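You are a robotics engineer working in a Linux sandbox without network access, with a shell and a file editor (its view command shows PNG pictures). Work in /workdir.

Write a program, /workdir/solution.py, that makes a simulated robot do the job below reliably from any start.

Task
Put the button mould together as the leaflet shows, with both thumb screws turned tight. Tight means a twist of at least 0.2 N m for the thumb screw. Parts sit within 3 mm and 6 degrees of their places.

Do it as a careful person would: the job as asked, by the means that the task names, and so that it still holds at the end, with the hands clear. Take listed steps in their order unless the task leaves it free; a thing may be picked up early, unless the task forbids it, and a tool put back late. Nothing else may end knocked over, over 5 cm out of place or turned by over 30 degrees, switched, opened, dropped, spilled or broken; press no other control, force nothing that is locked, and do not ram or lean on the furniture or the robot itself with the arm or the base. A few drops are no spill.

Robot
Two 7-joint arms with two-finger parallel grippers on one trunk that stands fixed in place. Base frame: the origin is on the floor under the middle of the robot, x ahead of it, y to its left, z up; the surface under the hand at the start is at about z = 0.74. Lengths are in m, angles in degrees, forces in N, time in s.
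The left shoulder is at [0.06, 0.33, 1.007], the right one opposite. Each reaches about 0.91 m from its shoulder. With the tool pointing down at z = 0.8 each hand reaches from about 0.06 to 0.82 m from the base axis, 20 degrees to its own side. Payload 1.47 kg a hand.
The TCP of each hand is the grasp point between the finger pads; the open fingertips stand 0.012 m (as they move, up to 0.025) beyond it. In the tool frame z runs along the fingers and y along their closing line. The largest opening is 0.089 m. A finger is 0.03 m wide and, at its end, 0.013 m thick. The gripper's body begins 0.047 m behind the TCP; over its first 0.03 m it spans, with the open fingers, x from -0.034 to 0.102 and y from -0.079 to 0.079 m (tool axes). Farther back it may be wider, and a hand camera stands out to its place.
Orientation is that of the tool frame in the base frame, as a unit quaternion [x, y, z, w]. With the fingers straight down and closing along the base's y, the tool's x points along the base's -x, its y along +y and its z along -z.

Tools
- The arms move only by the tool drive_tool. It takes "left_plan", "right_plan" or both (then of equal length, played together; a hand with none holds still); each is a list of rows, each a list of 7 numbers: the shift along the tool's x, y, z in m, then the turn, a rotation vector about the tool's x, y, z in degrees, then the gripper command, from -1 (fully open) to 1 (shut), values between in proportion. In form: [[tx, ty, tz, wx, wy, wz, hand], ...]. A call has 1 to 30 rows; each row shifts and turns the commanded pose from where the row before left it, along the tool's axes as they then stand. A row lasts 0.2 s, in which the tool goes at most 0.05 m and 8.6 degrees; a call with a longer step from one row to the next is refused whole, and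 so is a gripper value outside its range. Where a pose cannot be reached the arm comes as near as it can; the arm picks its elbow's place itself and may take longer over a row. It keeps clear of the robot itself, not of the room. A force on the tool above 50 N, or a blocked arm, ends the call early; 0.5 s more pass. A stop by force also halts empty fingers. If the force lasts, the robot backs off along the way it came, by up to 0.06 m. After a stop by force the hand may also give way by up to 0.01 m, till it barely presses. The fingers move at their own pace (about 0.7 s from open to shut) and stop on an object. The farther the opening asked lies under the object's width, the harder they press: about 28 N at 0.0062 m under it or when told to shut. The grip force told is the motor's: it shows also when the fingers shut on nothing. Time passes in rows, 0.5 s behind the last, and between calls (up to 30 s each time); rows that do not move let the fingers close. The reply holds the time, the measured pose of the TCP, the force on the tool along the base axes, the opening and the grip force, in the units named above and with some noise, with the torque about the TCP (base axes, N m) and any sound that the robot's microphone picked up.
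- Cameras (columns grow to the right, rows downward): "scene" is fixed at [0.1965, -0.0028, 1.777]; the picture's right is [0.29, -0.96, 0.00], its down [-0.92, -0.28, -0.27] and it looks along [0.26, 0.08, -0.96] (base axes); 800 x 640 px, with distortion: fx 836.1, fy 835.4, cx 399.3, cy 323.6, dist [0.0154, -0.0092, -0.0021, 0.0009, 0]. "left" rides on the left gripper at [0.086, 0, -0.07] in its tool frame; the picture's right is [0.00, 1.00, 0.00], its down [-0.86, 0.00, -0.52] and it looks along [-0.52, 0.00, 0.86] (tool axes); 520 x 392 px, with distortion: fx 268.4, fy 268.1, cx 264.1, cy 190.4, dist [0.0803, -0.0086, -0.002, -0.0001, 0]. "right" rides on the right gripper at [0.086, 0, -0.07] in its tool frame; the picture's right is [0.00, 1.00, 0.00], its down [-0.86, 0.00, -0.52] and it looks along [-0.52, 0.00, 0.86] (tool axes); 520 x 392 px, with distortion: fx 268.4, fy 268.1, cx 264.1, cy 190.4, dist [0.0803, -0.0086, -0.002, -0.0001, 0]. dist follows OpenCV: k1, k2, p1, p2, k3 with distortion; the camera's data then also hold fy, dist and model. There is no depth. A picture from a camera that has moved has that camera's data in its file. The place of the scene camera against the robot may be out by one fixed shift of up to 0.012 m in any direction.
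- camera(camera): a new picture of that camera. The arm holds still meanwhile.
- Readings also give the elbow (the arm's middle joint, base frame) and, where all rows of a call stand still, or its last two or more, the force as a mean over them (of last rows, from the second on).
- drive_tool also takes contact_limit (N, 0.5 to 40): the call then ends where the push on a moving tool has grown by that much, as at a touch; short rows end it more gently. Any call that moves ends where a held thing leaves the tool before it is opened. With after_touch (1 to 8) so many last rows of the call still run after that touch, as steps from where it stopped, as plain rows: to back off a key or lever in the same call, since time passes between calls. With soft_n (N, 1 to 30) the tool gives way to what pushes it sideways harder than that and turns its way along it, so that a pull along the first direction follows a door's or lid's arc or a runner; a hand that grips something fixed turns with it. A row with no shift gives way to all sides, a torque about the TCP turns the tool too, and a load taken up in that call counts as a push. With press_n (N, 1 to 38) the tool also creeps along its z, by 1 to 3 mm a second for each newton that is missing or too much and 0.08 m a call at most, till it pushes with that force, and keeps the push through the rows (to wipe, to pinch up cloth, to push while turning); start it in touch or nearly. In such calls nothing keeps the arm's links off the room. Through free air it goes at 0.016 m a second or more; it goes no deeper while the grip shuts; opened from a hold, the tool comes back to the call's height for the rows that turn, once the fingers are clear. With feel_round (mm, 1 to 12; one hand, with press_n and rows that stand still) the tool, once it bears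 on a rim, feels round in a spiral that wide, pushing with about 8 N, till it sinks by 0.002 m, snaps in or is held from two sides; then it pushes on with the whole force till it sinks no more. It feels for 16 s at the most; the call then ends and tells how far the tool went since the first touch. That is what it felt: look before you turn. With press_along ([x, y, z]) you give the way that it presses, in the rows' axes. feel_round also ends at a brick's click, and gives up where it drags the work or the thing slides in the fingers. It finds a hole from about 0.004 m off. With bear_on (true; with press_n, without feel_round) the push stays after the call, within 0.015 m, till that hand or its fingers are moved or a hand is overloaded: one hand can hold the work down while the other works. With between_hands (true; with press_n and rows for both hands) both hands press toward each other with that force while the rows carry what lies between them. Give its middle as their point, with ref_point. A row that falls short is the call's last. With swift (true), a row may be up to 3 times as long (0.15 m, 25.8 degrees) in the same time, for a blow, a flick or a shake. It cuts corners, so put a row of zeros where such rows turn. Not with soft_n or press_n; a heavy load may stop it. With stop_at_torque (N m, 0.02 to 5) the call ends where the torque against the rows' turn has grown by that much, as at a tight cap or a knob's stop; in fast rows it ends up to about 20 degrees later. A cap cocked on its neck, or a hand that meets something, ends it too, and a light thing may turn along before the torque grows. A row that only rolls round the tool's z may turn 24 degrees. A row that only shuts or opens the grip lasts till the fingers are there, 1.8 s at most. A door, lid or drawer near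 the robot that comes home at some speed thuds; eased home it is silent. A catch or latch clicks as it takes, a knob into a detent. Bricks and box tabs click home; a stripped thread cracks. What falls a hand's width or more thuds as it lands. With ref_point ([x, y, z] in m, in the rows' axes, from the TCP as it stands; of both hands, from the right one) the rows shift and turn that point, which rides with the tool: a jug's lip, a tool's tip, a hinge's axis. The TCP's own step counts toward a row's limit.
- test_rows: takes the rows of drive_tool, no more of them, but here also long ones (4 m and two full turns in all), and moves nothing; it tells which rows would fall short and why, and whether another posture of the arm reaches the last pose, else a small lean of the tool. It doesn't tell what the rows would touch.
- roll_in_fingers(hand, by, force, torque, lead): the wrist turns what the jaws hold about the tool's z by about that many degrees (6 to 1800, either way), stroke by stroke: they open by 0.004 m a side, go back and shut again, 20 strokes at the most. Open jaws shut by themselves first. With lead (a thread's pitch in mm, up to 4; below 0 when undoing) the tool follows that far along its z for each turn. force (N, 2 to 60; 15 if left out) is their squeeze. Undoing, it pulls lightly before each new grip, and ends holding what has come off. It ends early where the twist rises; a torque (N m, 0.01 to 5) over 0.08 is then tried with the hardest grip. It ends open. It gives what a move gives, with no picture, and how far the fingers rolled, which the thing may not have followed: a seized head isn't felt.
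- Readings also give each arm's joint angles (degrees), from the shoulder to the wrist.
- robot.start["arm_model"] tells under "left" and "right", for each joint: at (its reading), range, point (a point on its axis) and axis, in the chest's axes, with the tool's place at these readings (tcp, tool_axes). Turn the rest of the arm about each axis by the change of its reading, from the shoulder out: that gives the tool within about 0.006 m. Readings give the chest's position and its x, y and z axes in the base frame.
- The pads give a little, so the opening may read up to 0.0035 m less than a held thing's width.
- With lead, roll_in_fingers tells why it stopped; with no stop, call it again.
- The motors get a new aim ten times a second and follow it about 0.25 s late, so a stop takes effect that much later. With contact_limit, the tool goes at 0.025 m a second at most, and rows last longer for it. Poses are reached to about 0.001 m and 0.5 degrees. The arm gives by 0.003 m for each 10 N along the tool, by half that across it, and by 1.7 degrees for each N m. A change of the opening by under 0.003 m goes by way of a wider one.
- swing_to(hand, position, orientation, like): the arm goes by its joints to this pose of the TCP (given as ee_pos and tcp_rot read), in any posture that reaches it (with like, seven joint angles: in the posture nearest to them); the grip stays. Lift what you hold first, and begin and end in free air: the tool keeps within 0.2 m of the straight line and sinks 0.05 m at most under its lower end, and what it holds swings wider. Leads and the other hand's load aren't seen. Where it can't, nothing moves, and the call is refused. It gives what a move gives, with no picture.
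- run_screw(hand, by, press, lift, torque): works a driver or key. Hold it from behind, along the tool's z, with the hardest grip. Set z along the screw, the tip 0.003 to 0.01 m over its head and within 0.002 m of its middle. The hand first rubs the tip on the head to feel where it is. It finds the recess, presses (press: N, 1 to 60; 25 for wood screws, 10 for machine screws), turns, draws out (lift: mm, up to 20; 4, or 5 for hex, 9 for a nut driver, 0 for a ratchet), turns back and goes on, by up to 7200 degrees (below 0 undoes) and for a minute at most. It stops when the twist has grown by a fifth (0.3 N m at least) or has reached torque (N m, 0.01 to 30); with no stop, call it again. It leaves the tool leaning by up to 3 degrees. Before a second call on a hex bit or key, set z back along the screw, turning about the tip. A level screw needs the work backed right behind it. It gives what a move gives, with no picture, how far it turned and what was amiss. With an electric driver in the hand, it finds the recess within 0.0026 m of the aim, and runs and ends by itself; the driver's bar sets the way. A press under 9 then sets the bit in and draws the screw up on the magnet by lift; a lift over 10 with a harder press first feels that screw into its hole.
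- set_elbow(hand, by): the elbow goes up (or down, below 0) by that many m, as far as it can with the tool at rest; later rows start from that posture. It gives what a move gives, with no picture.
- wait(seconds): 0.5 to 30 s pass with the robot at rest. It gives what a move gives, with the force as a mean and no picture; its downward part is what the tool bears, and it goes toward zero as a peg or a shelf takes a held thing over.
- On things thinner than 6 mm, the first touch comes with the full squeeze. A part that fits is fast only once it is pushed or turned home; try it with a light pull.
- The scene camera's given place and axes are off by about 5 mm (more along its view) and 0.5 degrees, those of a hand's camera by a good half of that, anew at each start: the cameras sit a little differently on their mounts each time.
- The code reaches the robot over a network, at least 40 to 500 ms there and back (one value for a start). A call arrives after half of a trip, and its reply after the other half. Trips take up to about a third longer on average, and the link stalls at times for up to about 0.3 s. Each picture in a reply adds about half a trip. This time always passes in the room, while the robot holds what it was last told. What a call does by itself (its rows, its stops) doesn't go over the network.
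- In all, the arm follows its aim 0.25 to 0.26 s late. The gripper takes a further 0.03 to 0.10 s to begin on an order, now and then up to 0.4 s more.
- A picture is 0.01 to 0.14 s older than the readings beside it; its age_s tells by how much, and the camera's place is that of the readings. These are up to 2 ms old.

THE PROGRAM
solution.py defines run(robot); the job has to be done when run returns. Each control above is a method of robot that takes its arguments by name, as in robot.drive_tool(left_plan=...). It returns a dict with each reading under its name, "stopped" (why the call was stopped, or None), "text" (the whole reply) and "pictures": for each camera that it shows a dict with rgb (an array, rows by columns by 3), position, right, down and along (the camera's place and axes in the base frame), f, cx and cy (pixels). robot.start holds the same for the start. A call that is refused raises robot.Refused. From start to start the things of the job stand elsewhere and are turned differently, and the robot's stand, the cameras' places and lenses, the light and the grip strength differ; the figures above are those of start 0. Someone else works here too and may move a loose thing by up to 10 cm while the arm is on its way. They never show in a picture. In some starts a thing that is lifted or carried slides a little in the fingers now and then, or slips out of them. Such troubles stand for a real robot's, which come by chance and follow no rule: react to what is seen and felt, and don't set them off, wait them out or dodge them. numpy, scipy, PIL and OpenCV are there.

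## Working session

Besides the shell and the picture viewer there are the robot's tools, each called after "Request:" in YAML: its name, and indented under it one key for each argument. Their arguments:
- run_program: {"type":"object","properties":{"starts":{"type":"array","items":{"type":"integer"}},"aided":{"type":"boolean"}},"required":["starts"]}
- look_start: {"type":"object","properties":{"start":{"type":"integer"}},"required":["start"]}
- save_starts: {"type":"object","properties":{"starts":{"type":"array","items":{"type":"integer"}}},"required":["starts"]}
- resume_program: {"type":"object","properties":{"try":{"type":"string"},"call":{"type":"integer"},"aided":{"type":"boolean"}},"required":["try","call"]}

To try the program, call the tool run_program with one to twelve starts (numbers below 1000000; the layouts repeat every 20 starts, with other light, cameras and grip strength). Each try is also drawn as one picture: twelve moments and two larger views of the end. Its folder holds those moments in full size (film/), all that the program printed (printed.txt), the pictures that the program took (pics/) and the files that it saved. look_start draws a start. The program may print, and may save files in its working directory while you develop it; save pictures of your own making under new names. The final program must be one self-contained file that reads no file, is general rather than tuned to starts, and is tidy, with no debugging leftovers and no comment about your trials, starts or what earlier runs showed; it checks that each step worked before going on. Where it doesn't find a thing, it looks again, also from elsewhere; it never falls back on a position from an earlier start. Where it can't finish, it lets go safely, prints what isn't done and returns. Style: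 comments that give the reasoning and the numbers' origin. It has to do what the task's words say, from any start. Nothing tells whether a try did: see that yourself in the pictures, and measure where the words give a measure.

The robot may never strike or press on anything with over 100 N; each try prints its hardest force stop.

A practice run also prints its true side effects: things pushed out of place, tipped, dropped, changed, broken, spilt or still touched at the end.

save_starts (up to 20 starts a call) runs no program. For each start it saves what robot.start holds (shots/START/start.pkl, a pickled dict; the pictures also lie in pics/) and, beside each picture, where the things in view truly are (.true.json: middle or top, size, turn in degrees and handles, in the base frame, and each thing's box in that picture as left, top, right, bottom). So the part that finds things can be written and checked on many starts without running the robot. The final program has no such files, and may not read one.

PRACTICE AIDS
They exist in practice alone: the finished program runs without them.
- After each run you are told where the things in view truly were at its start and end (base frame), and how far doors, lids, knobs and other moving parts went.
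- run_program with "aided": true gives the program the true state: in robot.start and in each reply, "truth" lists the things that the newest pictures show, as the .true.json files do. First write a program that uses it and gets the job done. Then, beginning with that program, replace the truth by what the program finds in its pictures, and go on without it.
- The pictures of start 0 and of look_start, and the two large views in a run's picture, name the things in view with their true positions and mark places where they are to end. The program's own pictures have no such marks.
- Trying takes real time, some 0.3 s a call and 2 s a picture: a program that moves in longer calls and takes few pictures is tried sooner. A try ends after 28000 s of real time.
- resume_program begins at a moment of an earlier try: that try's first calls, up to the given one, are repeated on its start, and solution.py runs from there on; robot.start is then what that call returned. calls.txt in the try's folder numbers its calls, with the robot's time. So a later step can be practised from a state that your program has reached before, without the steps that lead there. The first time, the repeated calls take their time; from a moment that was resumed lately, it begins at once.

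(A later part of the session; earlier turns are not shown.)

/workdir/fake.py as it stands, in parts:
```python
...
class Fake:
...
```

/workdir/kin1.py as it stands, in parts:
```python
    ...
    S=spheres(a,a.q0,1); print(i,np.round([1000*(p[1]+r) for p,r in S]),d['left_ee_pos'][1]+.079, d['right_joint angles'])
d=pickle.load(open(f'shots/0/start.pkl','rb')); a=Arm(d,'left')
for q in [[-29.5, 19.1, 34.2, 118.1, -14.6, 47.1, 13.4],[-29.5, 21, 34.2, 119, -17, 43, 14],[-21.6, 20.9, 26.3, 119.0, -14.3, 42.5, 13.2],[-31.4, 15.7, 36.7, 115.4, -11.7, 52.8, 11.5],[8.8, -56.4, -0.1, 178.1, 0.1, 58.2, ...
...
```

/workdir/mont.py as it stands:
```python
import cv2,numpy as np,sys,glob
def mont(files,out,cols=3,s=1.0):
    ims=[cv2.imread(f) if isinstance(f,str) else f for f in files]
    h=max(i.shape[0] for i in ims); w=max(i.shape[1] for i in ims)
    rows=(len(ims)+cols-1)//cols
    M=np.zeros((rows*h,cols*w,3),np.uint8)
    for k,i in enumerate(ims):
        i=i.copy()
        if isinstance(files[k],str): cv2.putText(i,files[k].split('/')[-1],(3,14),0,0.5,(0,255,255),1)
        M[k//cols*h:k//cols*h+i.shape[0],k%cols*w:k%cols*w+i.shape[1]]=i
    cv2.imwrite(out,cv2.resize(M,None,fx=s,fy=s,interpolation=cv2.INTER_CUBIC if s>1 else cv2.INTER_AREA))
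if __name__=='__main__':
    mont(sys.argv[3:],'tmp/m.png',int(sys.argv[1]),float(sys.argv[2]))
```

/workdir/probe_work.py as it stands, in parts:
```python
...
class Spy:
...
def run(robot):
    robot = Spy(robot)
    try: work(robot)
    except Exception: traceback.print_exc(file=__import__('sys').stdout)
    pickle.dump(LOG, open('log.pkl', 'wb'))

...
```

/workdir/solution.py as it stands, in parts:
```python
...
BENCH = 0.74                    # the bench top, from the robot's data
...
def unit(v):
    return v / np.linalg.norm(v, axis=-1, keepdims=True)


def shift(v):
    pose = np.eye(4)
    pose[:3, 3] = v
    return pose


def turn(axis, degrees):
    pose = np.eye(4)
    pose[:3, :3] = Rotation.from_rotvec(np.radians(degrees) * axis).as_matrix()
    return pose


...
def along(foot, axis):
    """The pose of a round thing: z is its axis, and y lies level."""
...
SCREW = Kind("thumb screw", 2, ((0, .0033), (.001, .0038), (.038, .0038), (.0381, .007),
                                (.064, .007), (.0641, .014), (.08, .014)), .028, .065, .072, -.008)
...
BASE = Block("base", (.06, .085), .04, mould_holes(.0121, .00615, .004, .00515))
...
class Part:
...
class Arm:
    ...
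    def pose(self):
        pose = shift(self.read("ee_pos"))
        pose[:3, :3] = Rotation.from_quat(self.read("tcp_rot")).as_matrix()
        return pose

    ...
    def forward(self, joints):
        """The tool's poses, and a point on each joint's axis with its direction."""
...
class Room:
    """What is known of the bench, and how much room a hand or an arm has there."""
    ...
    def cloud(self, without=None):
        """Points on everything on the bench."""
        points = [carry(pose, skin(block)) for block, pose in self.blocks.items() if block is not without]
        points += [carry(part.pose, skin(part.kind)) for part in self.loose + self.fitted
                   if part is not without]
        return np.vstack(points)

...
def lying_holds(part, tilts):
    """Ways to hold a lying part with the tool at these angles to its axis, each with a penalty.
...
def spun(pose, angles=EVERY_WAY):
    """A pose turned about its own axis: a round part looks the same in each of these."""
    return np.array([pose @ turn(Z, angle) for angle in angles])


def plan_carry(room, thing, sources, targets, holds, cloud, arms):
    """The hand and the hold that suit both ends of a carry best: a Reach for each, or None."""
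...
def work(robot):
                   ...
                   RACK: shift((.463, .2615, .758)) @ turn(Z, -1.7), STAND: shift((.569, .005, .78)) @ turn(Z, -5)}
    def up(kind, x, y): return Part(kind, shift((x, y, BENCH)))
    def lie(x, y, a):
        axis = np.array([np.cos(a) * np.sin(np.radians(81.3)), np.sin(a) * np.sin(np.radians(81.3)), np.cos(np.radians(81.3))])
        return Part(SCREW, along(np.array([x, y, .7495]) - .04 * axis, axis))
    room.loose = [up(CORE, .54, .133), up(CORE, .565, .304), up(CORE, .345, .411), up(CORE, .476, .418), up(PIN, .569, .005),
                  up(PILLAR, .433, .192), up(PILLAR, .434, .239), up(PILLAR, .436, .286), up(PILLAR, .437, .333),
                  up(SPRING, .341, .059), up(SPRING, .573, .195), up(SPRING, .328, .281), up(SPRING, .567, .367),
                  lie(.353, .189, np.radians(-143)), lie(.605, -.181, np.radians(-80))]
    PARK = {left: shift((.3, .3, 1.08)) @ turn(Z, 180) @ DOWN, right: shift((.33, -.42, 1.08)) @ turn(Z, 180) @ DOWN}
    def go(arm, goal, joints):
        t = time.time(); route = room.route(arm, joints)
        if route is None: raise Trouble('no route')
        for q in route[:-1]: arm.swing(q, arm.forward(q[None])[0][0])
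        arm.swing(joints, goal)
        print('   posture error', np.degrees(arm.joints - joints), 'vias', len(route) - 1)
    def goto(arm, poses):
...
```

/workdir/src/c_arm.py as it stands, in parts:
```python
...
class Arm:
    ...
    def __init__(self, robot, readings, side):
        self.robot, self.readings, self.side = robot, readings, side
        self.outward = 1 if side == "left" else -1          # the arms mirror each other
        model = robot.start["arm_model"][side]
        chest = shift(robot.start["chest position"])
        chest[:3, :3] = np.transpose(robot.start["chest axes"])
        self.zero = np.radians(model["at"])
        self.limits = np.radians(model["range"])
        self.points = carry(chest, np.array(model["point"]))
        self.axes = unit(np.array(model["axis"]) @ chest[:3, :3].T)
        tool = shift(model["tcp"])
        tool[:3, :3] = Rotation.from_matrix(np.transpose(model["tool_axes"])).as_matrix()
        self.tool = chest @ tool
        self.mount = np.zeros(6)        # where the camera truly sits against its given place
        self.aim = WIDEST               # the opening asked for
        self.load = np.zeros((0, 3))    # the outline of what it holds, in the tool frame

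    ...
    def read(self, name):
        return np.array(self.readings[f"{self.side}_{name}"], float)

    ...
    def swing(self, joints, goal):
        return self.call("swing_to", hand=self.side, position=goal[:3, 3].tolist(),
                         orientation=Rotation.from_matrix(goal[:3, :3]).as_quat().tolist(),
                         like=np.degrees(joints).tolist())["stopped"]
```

```bash
cd /workdir; python3 mont.py 4 0.9 $(ls runs/008_start0/pics/*right.png | tail -20 | head -16)
```

```text
(no output)
```

View /workdir/tmp/m.png

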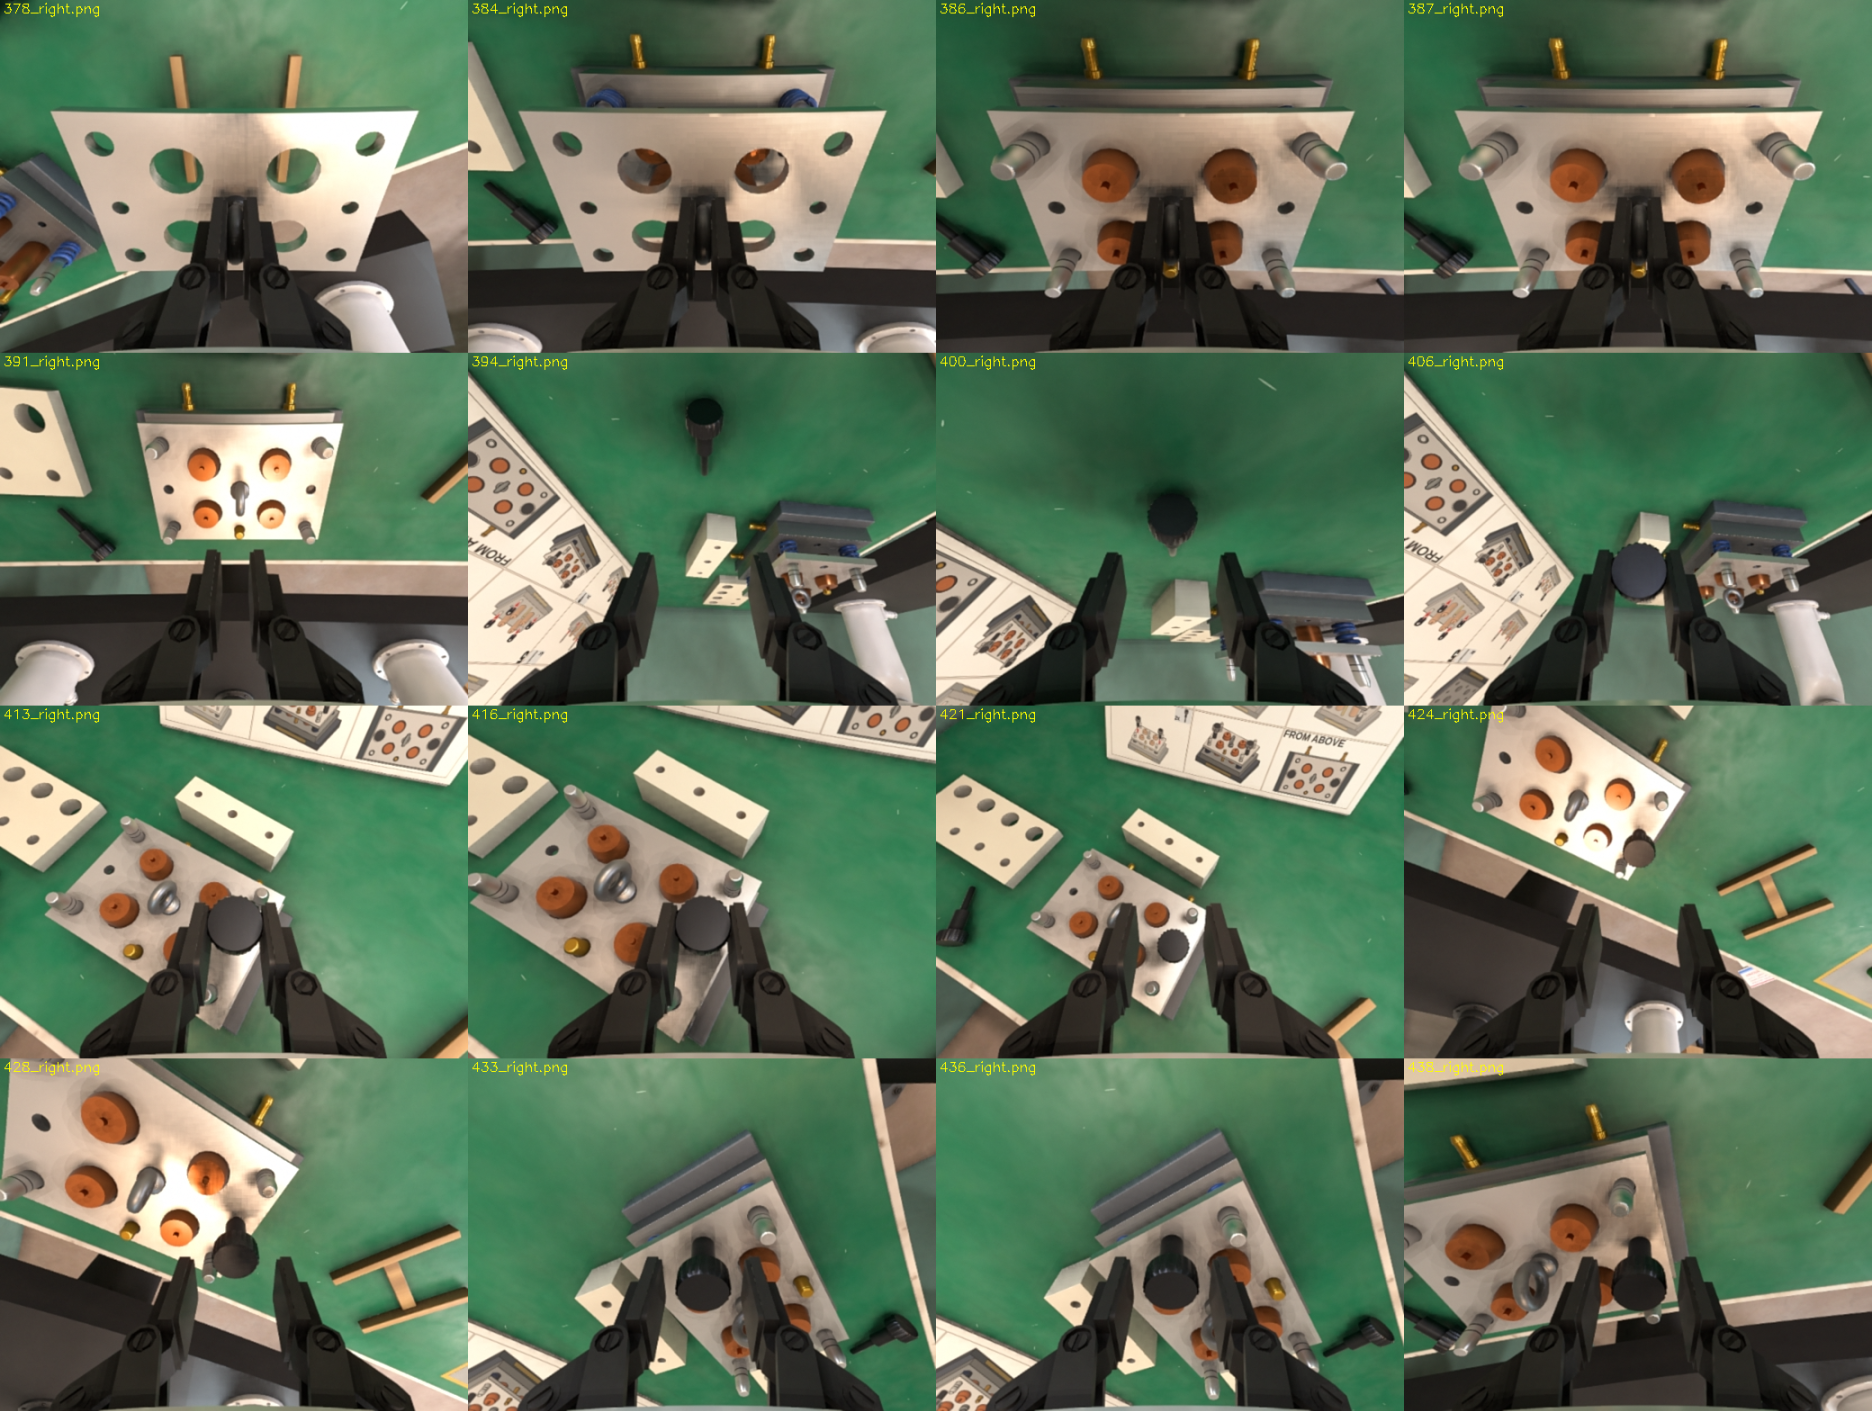

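```bash
cd /workdir; cp solution.py tmp/probe8.py; cat > tmp/t1.py <<'EOF'
import sys; sys.path.insert(0,'/workdir'); sys.path.insert(0,'/workdir/tmp')
import probe8 as S, pickle, numpy as np
from probe8 import *
from fake import Fake
L=pickle.load(open('runs/008_start0/log.pkl','rb'))
f=Fake(S,0)
last=[e for e in L if e['name']!='camera'][-1]['reply']
f.r.update({k:v for k,v in last.items() if k.startswith(('left_','right_'))})
left,right=f.arms['left'],f.arms['right']
room=Room([left,right]); room.wall=.49; room.leaflet = shift((.735, -.009, BENCH)) @ turn(Z, 11.6)
room.blocks={BASE: shift((.4403, -.0101, .78))}
seat=room.blocks[BASE]@shift((0,.066,0))
x,y,a=.353,.189,np.radians(-143)
axis = np.array([np.cos(a) * np.sin(np.radians(81.3)), np.sin(a) * np.sin(np.radians(81.3)), np.cos(np.radians(81.3))])
part=Part(SCREW, along(np.array([x, y, .7495]) - .04 * axis, axis))
take,leave=plan_carry(room,SCREW,part.pose[None],spun(seat),list(lying_holds(part,(30,42,54,66))),room.cloud(),[right])
print(np.degrees(take.joints),np.degrees(leave.joints),leave.high[:3,3])
route=room.route(right,leave.joints); print(np.degrees(route))
def dev(arm,a,b):
    P=arm.forward(np.linspace(a,b,30))[0][:,:3,3]; d=unit(P[-1]-P[0]); t=np.clip((P-P[0])@d,0,np.linalg.norm(P[-1]-P[0]))
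    return np.linalg.norm(P-P[0]-t[:,None]*d,axis=1).max(), np.linalg.norm(P-np.linspace(P[0],P[-1],30),axis=1).max(), min(P[0,2],P[-1,2])-P[:,2].min()
print(dev(right,right.joints,route[0]))
prev=None
for e in L:
    if e['name']=='swing_to':
        h=e['args']['hand']; a=np.radians(prev[h+'_joint angles']) if prev else f.arms[h].zero; b=np.radians(e['reply'][h+'_joint angles'])
        print(e['n'],h,np.array(dev(f.arms[h],a,b))*1000,'max joint',np.degrees(abs(a-b).max()).round(),'dt',round(e['reply']['time']-(prev['time'] if prev else 0),1))
    if e['name']!='camera': prev=e['reply']
print(np.degrees(right.limits))
EOF
python3 tmp/t1.py
```

```text
[  51.47   10.96   12.    124.87  -36.48   23.6  -123.17] [ 46.15  -1.77   0.   152.27   2.29 -24.51  -1.39] [0.43 0.04 0.96]
[[ 46.15  -1.77   0.   152.27   2.29 -24.51  -1.39]]
(np.float64(0.006942182376151355), np.float64(0.03626506666417982), np.float64(0.0))
1 right [49.35 52.86  0.  ] max joint 130.0 dt 3.5
3 left [25.8 28.   0. ] max joint 71.0 dt 2.3
13 left [8.83 8.92 0.  ] max joint 19.0 dt 1.8
25 left [31.98 32.17  0.  ] max joint 36.0 dt 1.6
39 left [22.61 22.61  0.  ] max joint 31.0 dt 2.7
51 left [60.13 61.    0.  ] max joint 78.0 dt 2.5
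62 left [76.39 77.75  0.  ] max joint 88.0 dt 3.1
76 left [59.54 60.39  0.  ] max joint 160.0 dt 4.0
89 left [48.09 48.46  0.  ] max joint 28.0 dt 2.5
102 left [59.37 68.88  0.  ] max joint 73.0 dt 2.7
104 right [ 94.73 101.36   0.  ] max joint 67.0 dt 3.1
118 right [12.39 12.52  0.  ] max joint 37.0 dt 2.1
130 right [74.85 78.6   0.  ] max joint 51.0 dt 2.4
132 left [24.57 25.3   0.  ] max joint 36.0 dt 1.6
141 left [26.15 26.21  0.  ] max joint 43.0 dt 2.8
155 left [36.4  37.14  0.  ] max joint 46.0 dt 2.0
166 left [32.9  34.38  0.  ] max joint 38.0 dt 2.8
179 left [43.4 45.3  0. ] max joint 40.0 dt 1.7
191 left [19.3  20.25  0.  ] max joint 25.0 dt 1.9
202 left [26.19 27.47  0.  ] max joint 30.0 dt 2.3
214 left [25.67 26.38  0.  ] max joint 29.0 dt 2.7
227 left [1.16 1.2  0.  ] max joint 55.0 dt 2.0
239 left [11.35 13.24  0.  ] max joint 59.0 dt 2.4
253 left [20.12 20.33  0.  ] max joint 27.0 dt 2.3
265 left [24.94 24.94  0.  ] max joint 33.0 dt 2.7
276 left [51.42 52.39  0.  ] max joint 53.0 dt 2.2
287 left [30.03 30.1   0.  ] max joint 47.0 dt 2.1
299 left [26.05 26.07  0.  ] max joint 22.0 dt 1.4
311 left [34.8  35.67  0.  ] max joint 23.0 dt 1.7
324 left [46.82 50.85  0.  ] max joint 49.0 dt 2.4
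326 right [21.33 21.34  0.  ] max joint 48.0 dt 1.8
337 right [30.37 31.37  0.  ] max joint 37.0 dt 2.1
351 right [15.08 16.75  0.  ] max joint 34.0 dt 1.6
364 right [13.97 17.61  0.  ] max joint 30.0 dt 2.0
365 right [39.03 49.83 13.42] max joint 90.0 dt 3.3
379 right [46.87 47.9  19.14] max joint 88.0 dt 2.6
397 right [39.74 48.31  0.  ] max joint 126.0 dt 3.3
[[-175.  175.]
 [-116.  118.]
 [-175.  175.]
 [  -3.  181.]
 [-175.  175.]
 [ -95.  178.]
 [-175.  175.]]
```

```bash
cd /workdir; python3 - <<'EOF'
steps='''
    arm = right; arm.aim = 0
    a = arm.joints; b = np.radians([46.15, -1.77, 0.0, 152.27, 2.29, -24.51, -1.39])
    def sw(q, tag, arm=right):
        try: arm.swing(q, arm.forward(q[None])[0][0]); print('OK', tag, np.degrees(arm.joints), arm.pose[:3, 3]); return True
        except robot.Refused as e: print('REFUSED', tag, e); return False
    sw(b, 'direct')
    for k in (.2, .4, .6, .8, 1): sw(a + k * (b - a), f'share {k}')
    sw(a, 'back'); sw(b, 'direct again')
    sw(a, 'back')
    sw(np.radians([-40, -20, 0, 120, 0, 70, 170 - 60]), 'left away', left)
    sw(b, 'direct, left away'); sw(a, 'back')
    c = a.copy(); c[6] = b[6]; sw(c, 'j7 first'); sw(b, 'then'); 
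    for j7 in (-90, 90, 170):
        c = b.copy(); c[6] = np.radians(j7); sw(c, f'j7 {j7}'); sw(b, 'b')
'''
src=''.join(open('src/'+f).read() for f in ['a_base.py','b_things.py','c_arm.py','d_room.py','e_plan.py'])
p=open('probe_work.py').read().replace('    STEPS',steps).replace('A1','np.radians(-143)').replace('A2','np.radians(-80)')
p=p.replace("    robot = Spy(robot)\n","    print(list(robot.start))\n    if 'left_ee_pos' not in robot.start: robot.start.update(robot.wait(seconds=.5))\n    robot.start.setdefault('arm_model', MODEL)\n    robot = Spy(robot)\n")
import pickle,numpy as np
m=pickle.load(open('shots/0/start.pkl','rb'))['arm_model']
m={h:{k:np.array(v).tolist() for k,v in d.items()} for h,d in m.items()}
open('solution.py','w').write(src+f'\nMODEL={m!r}\n'+p)
EOF
python3 -c "import solution"
```

```text
(no output)
```

Request:
resume_program:
  try: "008_start0"
  call: 407
  aided: true

```text
start 0: the program ran to its end; ended at 664 s after 20 calls; force stops 1, the hardest at 73 N; side effects: mould stop1 is still touched; picture: runs/009_start0/film.png
truly, at the start (base frame, m): guide pillar middle [0.437, 0.333, 0.778], turned 88.0 degrees; copper core middle [0.345, 0.411, 0.773], turned 32.0 degrees; die spring middle [0.567, 0.367, 0.751], turned -17.0 degrees; guide pillar middle [0.436, 0.286, 0.778], turned 88.0 degrees; copper core middle [0.476, 0.418, 0.773], turned 136.0 degrees; die spring middle [0.341, 0.059, 0.751], turned -76.0 degrees; guide pillar middle [0.434, 0.239, 0.778], turned 88.0 degrees; copper core middle [0.565, 0.304, 0.773], turned 81.0 degrees; die spring middle [0.573, 0.195, 0.751], turned -153.0 degrees; guide pillar middle [0.433, 0.192, 0.778], turned 88.0 degrees; copper core middle [0.54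, 0.133, 0.773], turned 44.0 degrees; die spring middle [0.328, 0.281, 0.751], turned 146.0 degrees; brass locating pin middle [0.569, 0.005, 0.771], turned 85.0 degrees; stripper plate middle [0.432, -0.311, 0.777], turned -118.0 degrees; thumb screw middle [0.353, 0.189, 0.75], turned -53.0 degrees; thumb screw middle [0.605, -0.181, 0.75], turned 10.0 degrees
truly, at the end (base frame, m): guide pillar middle [0.4, 0.056, 0.798], turned 58.0 degrees; copper core middle [0.416, -0.04, 0.793], turned -103.0 degrees; die spring middle [0.4, 0.056, 0.791], turned -61.0 degrees; guide pillar middle [0.48, 0.056, 0.798], turned 41.0 degrees; copper core middle [0.416, 0.021, 0.793], turned 77.0 degrees; guide pillar middle [0.4, -0.076, 0.798], turned 11.0 degrees; copper core middle [0.464, 0.021, 0.793], turned 55.0 degrees; die spring middle [0.4, -0.077, 0.791], turned 162.0 degrees; guide pillar middle [0.48, -0.076, 0.798], turned 58.0 degrees; copper core middle [0.464, -0.041, 0.793], turned 29.0 degrees; brass locating pin middle [0.396, -0.01, 0.791], turned 129.0 degrees; stripper plate middle [0.441, -0.01, 0.824], turned -90.0 degrees; thumb screw middle [0.44, 0.055, 0.919], turned 144.0 degrees; thumb screw middle [0.44, -0.076, 0.812], turned -139.0 degrees; mould block middle [0.451, -0.01, 0.76], turned -90.0 degrees; parts block middle [0.569, 0.005, 0.76], turned -95.0 degrees
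.2] o 0.0278 {'like': [46.58, 0.88, 2.98, 146.76, -5.75, -14.87, -25.59]} | 
OK share 0.8 [ 46.7   0.6   3.4 146.8  -3.6 -14.4 -27.4] [0.4  0.09 0.94]
  #5 swing_to right t=651.3 [427.8  42.5 957.8] F [-0.3, -0.4, -1.3] o 0.0278 {'like': [46.15, -1.77, 0.0, 152.27, 2.29, -24.51, -1.39]} | 
OK share 1 [ 44.1  -1.7   1.9 152.3   2.  -24.7  -1.1] [0.43 0.04 0.96]
REFUSED back it found no way there; nothing moved
  #6 swing_to right t=652.4 [427.8  43.  958.1] F [-0.4, 0.2, -0.7] o 0.0278 {'like': [46.15, -1.77, 0.0, 152.27, 2.29, -24.51, -1.39]} | 
OK direct again [ 44.1  -1.7   1.9 152.3   2.  -24.6  -1.3] [0.43 0.04 0.96]
REFUSED back it found no way there; nothing moved
  #7 swing_to left t=654.8 [ 380.6  401.8 1087.5] F [0.2, -2.7, -1.2] o 0.0293 {'like': [-40.0, -20.0, 0.0, 120.0, 0.0, 70.0, 110.0]} | stopped (left hand): the force on the tool passed its limit at 73 N (the readings are from after the stop); the commanded pose is now the measured one
OK left away [-26.  -34.2  11.8 128.6   2.7  79.6  55.7] [0.38 0.4  1.09]
  #8 swing_to right t=655.8 [427.9  43.1 958.4] F [0.1, -0.7, -1.6] o 0.0278 {'like': [46.15, -1.77, 0.0, 152.27, 2.29, -24.51, -1.39]} | 
OK direct, left away [ 44.2  -1.8   2.  152.2   2.2 -24.5  -1.4] [0.43 0.04 0.96]
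REFUSED back it found no way there; nothing moved
  #9 swing_to right t=657.9 [327.9 167.7 892.2] F [0.0, -0.4, -2.3] o 0.0278 {'like': [48.3, 11.5, 14.9, 124.7, -37.9, 23.7, -1.39]} | 
OK j7 first [ 49.1  11.6  14.3 124.4 -38.3  24.2  -0.9] [0.33 0.17 0.89]
  #10 swing_to right t=660.5 [428.1  43.3 958.2] F [0.5, -0.1, -1.2] o 0.0278 {'like': [46.15, -1.77, 0.0, 152.27, 2.29, -24.51, -1.39]} | 
OK then [ 42.2  -1.9   3.4 152.1   0.4 -24.    0. ] [0.43 0.04 0.96]
REFUSED j7 -90 it found no way there; nothing moved
  #11 swing_to right t=661.7 [428.   43.3 958.1] F [0.0, 0.1, -0.6] o 0.0278 {'like': [46.15, -1.77, 0.0, 152.27, 2.29, -24.51, -1.39]} | 
OK b [ 42.2  -1.9   3.4 152.1   0.4 -24.    0.1] [0.43 0.04 0.96]
REFUSED j7 90 it found no way there; nothing moved
  #12 swing_to right t=662.8 [428.   43.3 958.1] F [0.3, -0.4, -1.5] o 0.0278 {'like': [46.15, -1.77, 0.0, 152.27, 2.29, -24.51, -1.39]} | 
OK b [ 42.2  -1.9   3.4 152.1   0.4 -24.    0.1] [0.43 0.04 0.96]
REFUSED j7 170 it found no way there; nothing moved
  #13 swing_to right t=663.9 [428.   43.3 958.1] F [0.1, 0.1, -1.0] o 0.0278 {'like': [46.15, -1.77, 0.0, 152.27, 2.29, -24.51, -1.39]} | 
OK b [ 42.2  -1.9   3.4 152.1   0.4 -24.    0.1] [0.43 0.04 0.96]
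```

```bash
cd /workdir; ls runs; grep 'OK\|REFUSED\|Error\|^\[' runs/009*/printed.txt | cut -c1-600
```

```text
002_start0
003_start0
004_start0
005_start0
006_start0
007_start0
008_start0
009_start0
['stopped', 'text', 'time', 'left_ee_pos', 'left_tcp_rot', 'left_force', 'left_ft_torque', 'left_opening', 'left_gripper_force', 'left_joint angles', 'left_elbow', 'right_ee_pos', 'right_tcp_rot', 'right_force', 'right_ft_torque', 'right_opening', 'right_gripper_force', 'right_joint angles', 'right_elbow', "right joints allow a turn about the tool's z of", 'chest position', 'chest axes', 'truth', 'pictures', 'arm_model']
REFUSED direct it found no way there; nothing moved
OK share 0.2 [ 47.5   9.   12.4 129.9 -30.8  14.5 -97.2] [0.33 0.16 0.9 ]
OK share 0.4 [ 46.9   6.2   9.5 135.5 -22.3   4.8 -73.7] [0.35 0.14 0.91]
OK share 0.6 [ 46.    3.3   7.3 141.3 -10.7  -5.1 -52.6] [0.37 0.12 0.92]
OK share 0.8 [ 46.7   0.6   3.4 146.8  -3.6 -14.4 -27.4] [0.4  0.09 0.94]
OK share 1 [ 44.1  -1.7   1.9 152.3   2.  -24.7  -1.1] [0.43 0.04 0.96]
REFUSED back it found no way there; nothing moved
OK direct again [ 44.1  -1.7   1.9 152.3   2.  -24.6  -1.3] [0.43 0.04 0.96]
REFUSED back it found no way there; nothing moved
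OK left away [-26.  -34.2  11.8 128.6   2.7  79.6  55.7] [0.38 0.4  1.09]
OK direct, left away [ 44.2  -1.8   2.  152.2   2.2 -24.5  -1.4] [0.43 0.04 0.96]
REFUSED back it found no way there; nothing moved
OK j7 first [ 49.1  11.6  14.3 124.4 -38.3  24.2  -0.9] [0.33 0.17 0.89]
OK then [ 42.2  -1.9   3.4 152.1   0.4 -24.    0. ] [0.43 0.04 0.96]
REFUSED j7 -90 it found no way there; nothing moved
OK b [ 42.2  -1.9   3.4 152.1   0.4 -24.    0.1] [0.43 0.04 0.96]
REFUSED j7 90 it found no way there; nothing moved
OK b [ 42.2  -1.9   3.4 152.1   0.4 -24.    0.1] [0.43 0.04 0.96]
REFUSED j7 170 it found no way there; nothing moved
OK b [ 42.2  -1.9   3.4 152.1   0.4 -24.    0.1] [0.43 0.04 0.96]
```

```bash
cd /workdir; cat > dev_log.py <<'EOF'
import pickle
def shots(run):
    """(call number, side, readings, picture, truth) for each picture of a logged run"""
    out=[]; last={}
    for e in pickle.load(open(f'runs/{run}/log.pkl','rb')):
        r=e['reply']
        if e['name']=='camera':
            h=e['args']['camera']; out.append((e['n'],h,dict(last),r['pictures'][h],r.get('truth')))
        else: last.update({k:v for k,v in r.items() if k.startswith(('left_','right_'))})
    return out
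EOF
python3 - <<'EOF'
import sys; sys.path.insert(0,'/workdir')
from dev_log import shots
from mont import mont
S=shots('008_start0'); print(len(S))
idx=[24,25,26,27,28,29, 30,31,32,33,34,35, 54,55,56,57,58,59]
mont([S[i][3]['rgb'][...,::-1].copy() for i in idx],'tmp/m.png',6,0.62)
mont([S[i][3]['rgb'][...,::-1].copy() for i in [25,27,31,33,55,57,18,19,21]],'tmp/m2.png',3,1.2)
EOF
```

```text
100
```

View /workdir/tmp/m2.png

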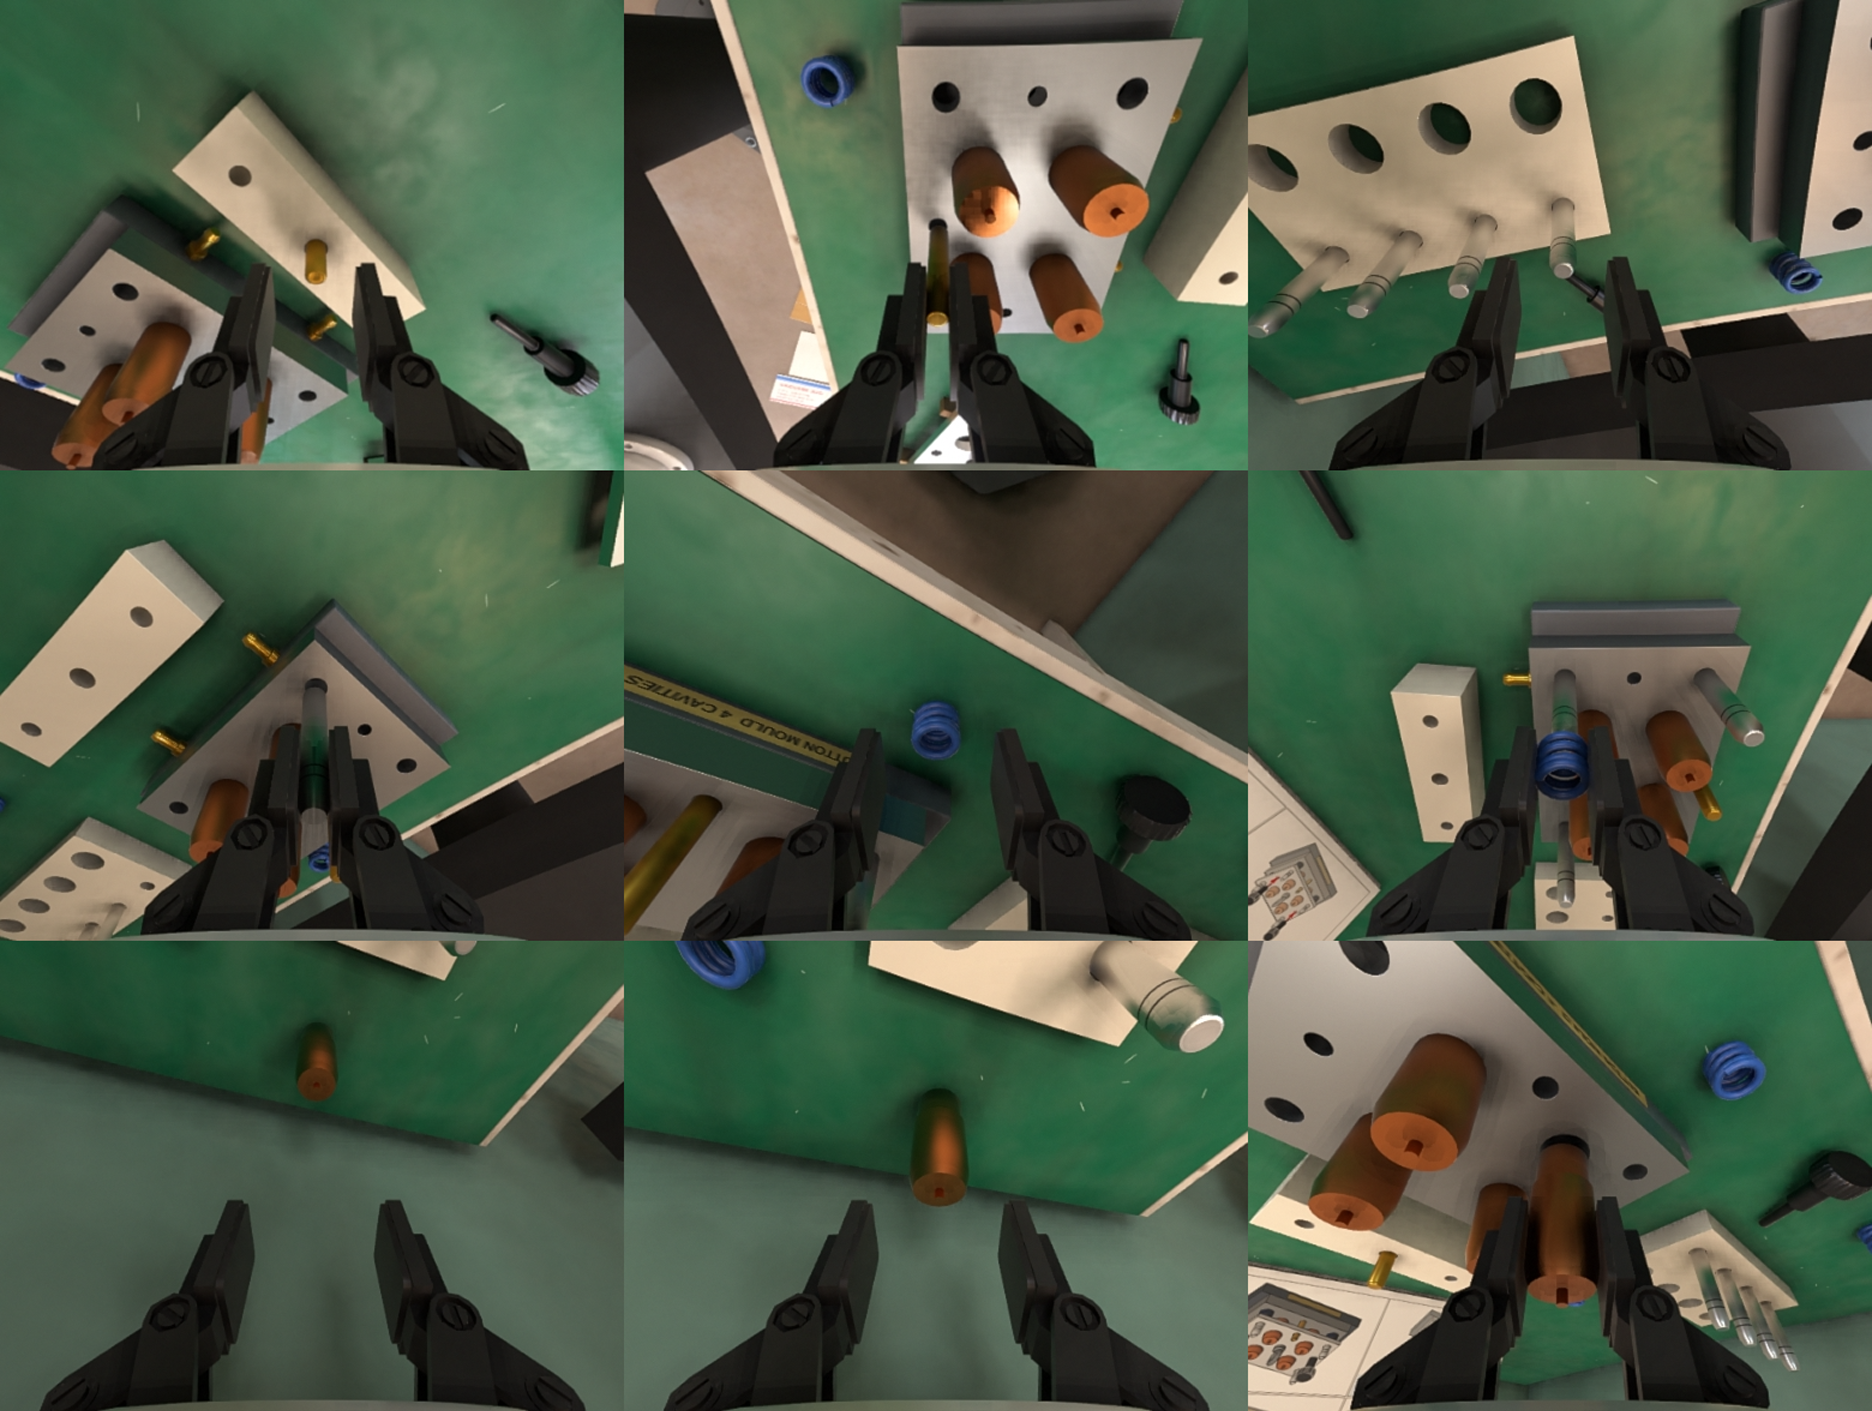

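Request:
save_starts:
  starts: [20,21,22,23,24,25,26,27,28,29,30,31,32,33,34,35,36,37,38,39]

```text
shots/20: start.pkl, pics/000_scene.true.json, pics/000_right.true.json, pics/000_left.true.json
shots/21: start.pkl, pics/000_scene.true.json, pics/000_right.true.json, pics/000_left.true.json
shots/22: start.pkl, pics/000_scene.true.json, pics/000_right.true.json, pics/000_left.true.json
shots/23: start.pkl, pics/000_scene.true.json, pics/000_right.true.json, pics/000_left.true.json
shots/24: start.pkl, pics/000_scene.true.json, pics/000_right.true.json, pics/000_left.true.json
shots/25: start.pkl, pics/000_scene.true.json, pics/000_right.true.json, pics/000_left.true.json
shots/26: start.pkl, pics/000_scene.true.json, pics/000_right.true.json, pics/000_left.true.json
shots/27: start.pkl, pics/000_scene.true.json, pics/000_right.true.json, pics/000_left.true.json
shots/28: start.pkl, pics/000_scene.true.json, pics/000_right.true.json, pics/000_left.true.json
shots/29: start.pkl, pics/000_scene.true.json, pics/000_right.true.json, pics/000_left.true.json
shots/30: start.pkl, pics/000_scene.true.json, pics/000_right.true.json, pics/000_left.true.json
shots/31: start.pkl, pics/000_scene.true.json, pics/000_right.true.json, pics/000_left.true.json
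shots/32: start.pkl, pics/000_scene.true.json, pics/000_right.true.json, pics/000_left.true.json
shots/33: start.pkl, pics/000_scene.true.json, pics/000_right.true.json, pics/000_left.true.json
shots/34: start.pkl, pics/000_scene.true.json, pics/000_right.true.json, pics/000_left.true.json
shots/35: start.pkl, pics/000_scene.true.json, pics/000_right.true.json, pics/000_left.true.json
shots/36: start.pkl, pics/000_scene.true.json, pics/000_right.true.json, pics/000_left.true.json
shots/37: start.pkl, pics/000_scene.true.json, pics/000_right.true.json, pics/000_left.true.json
shots/38: start.pkl, pics/000_scene.true.json, pics/000_right.true.json, pics/000_left.true.json
shots/39: start.pkl, pics/000_scene.true.json, pics/000_right.true.json, pics/000_left.true.json
```

```bash
cd /workdir; python3 - <<'EOF'
import sys; sys.path.insert(0,'/workdir')
from mont import mont
import pickle
ims=[]
for s in range(40):
    r=pickle.load(open(f'shots/{s}/start.pkl','rb'))
    ims.append(r['pictures']['left' if s%2 else 'right']['rgb'][...,::-1].copy())
mont(ims,'tmp/m.png',7,0.53)
EOF
```

```text
(no output)
```

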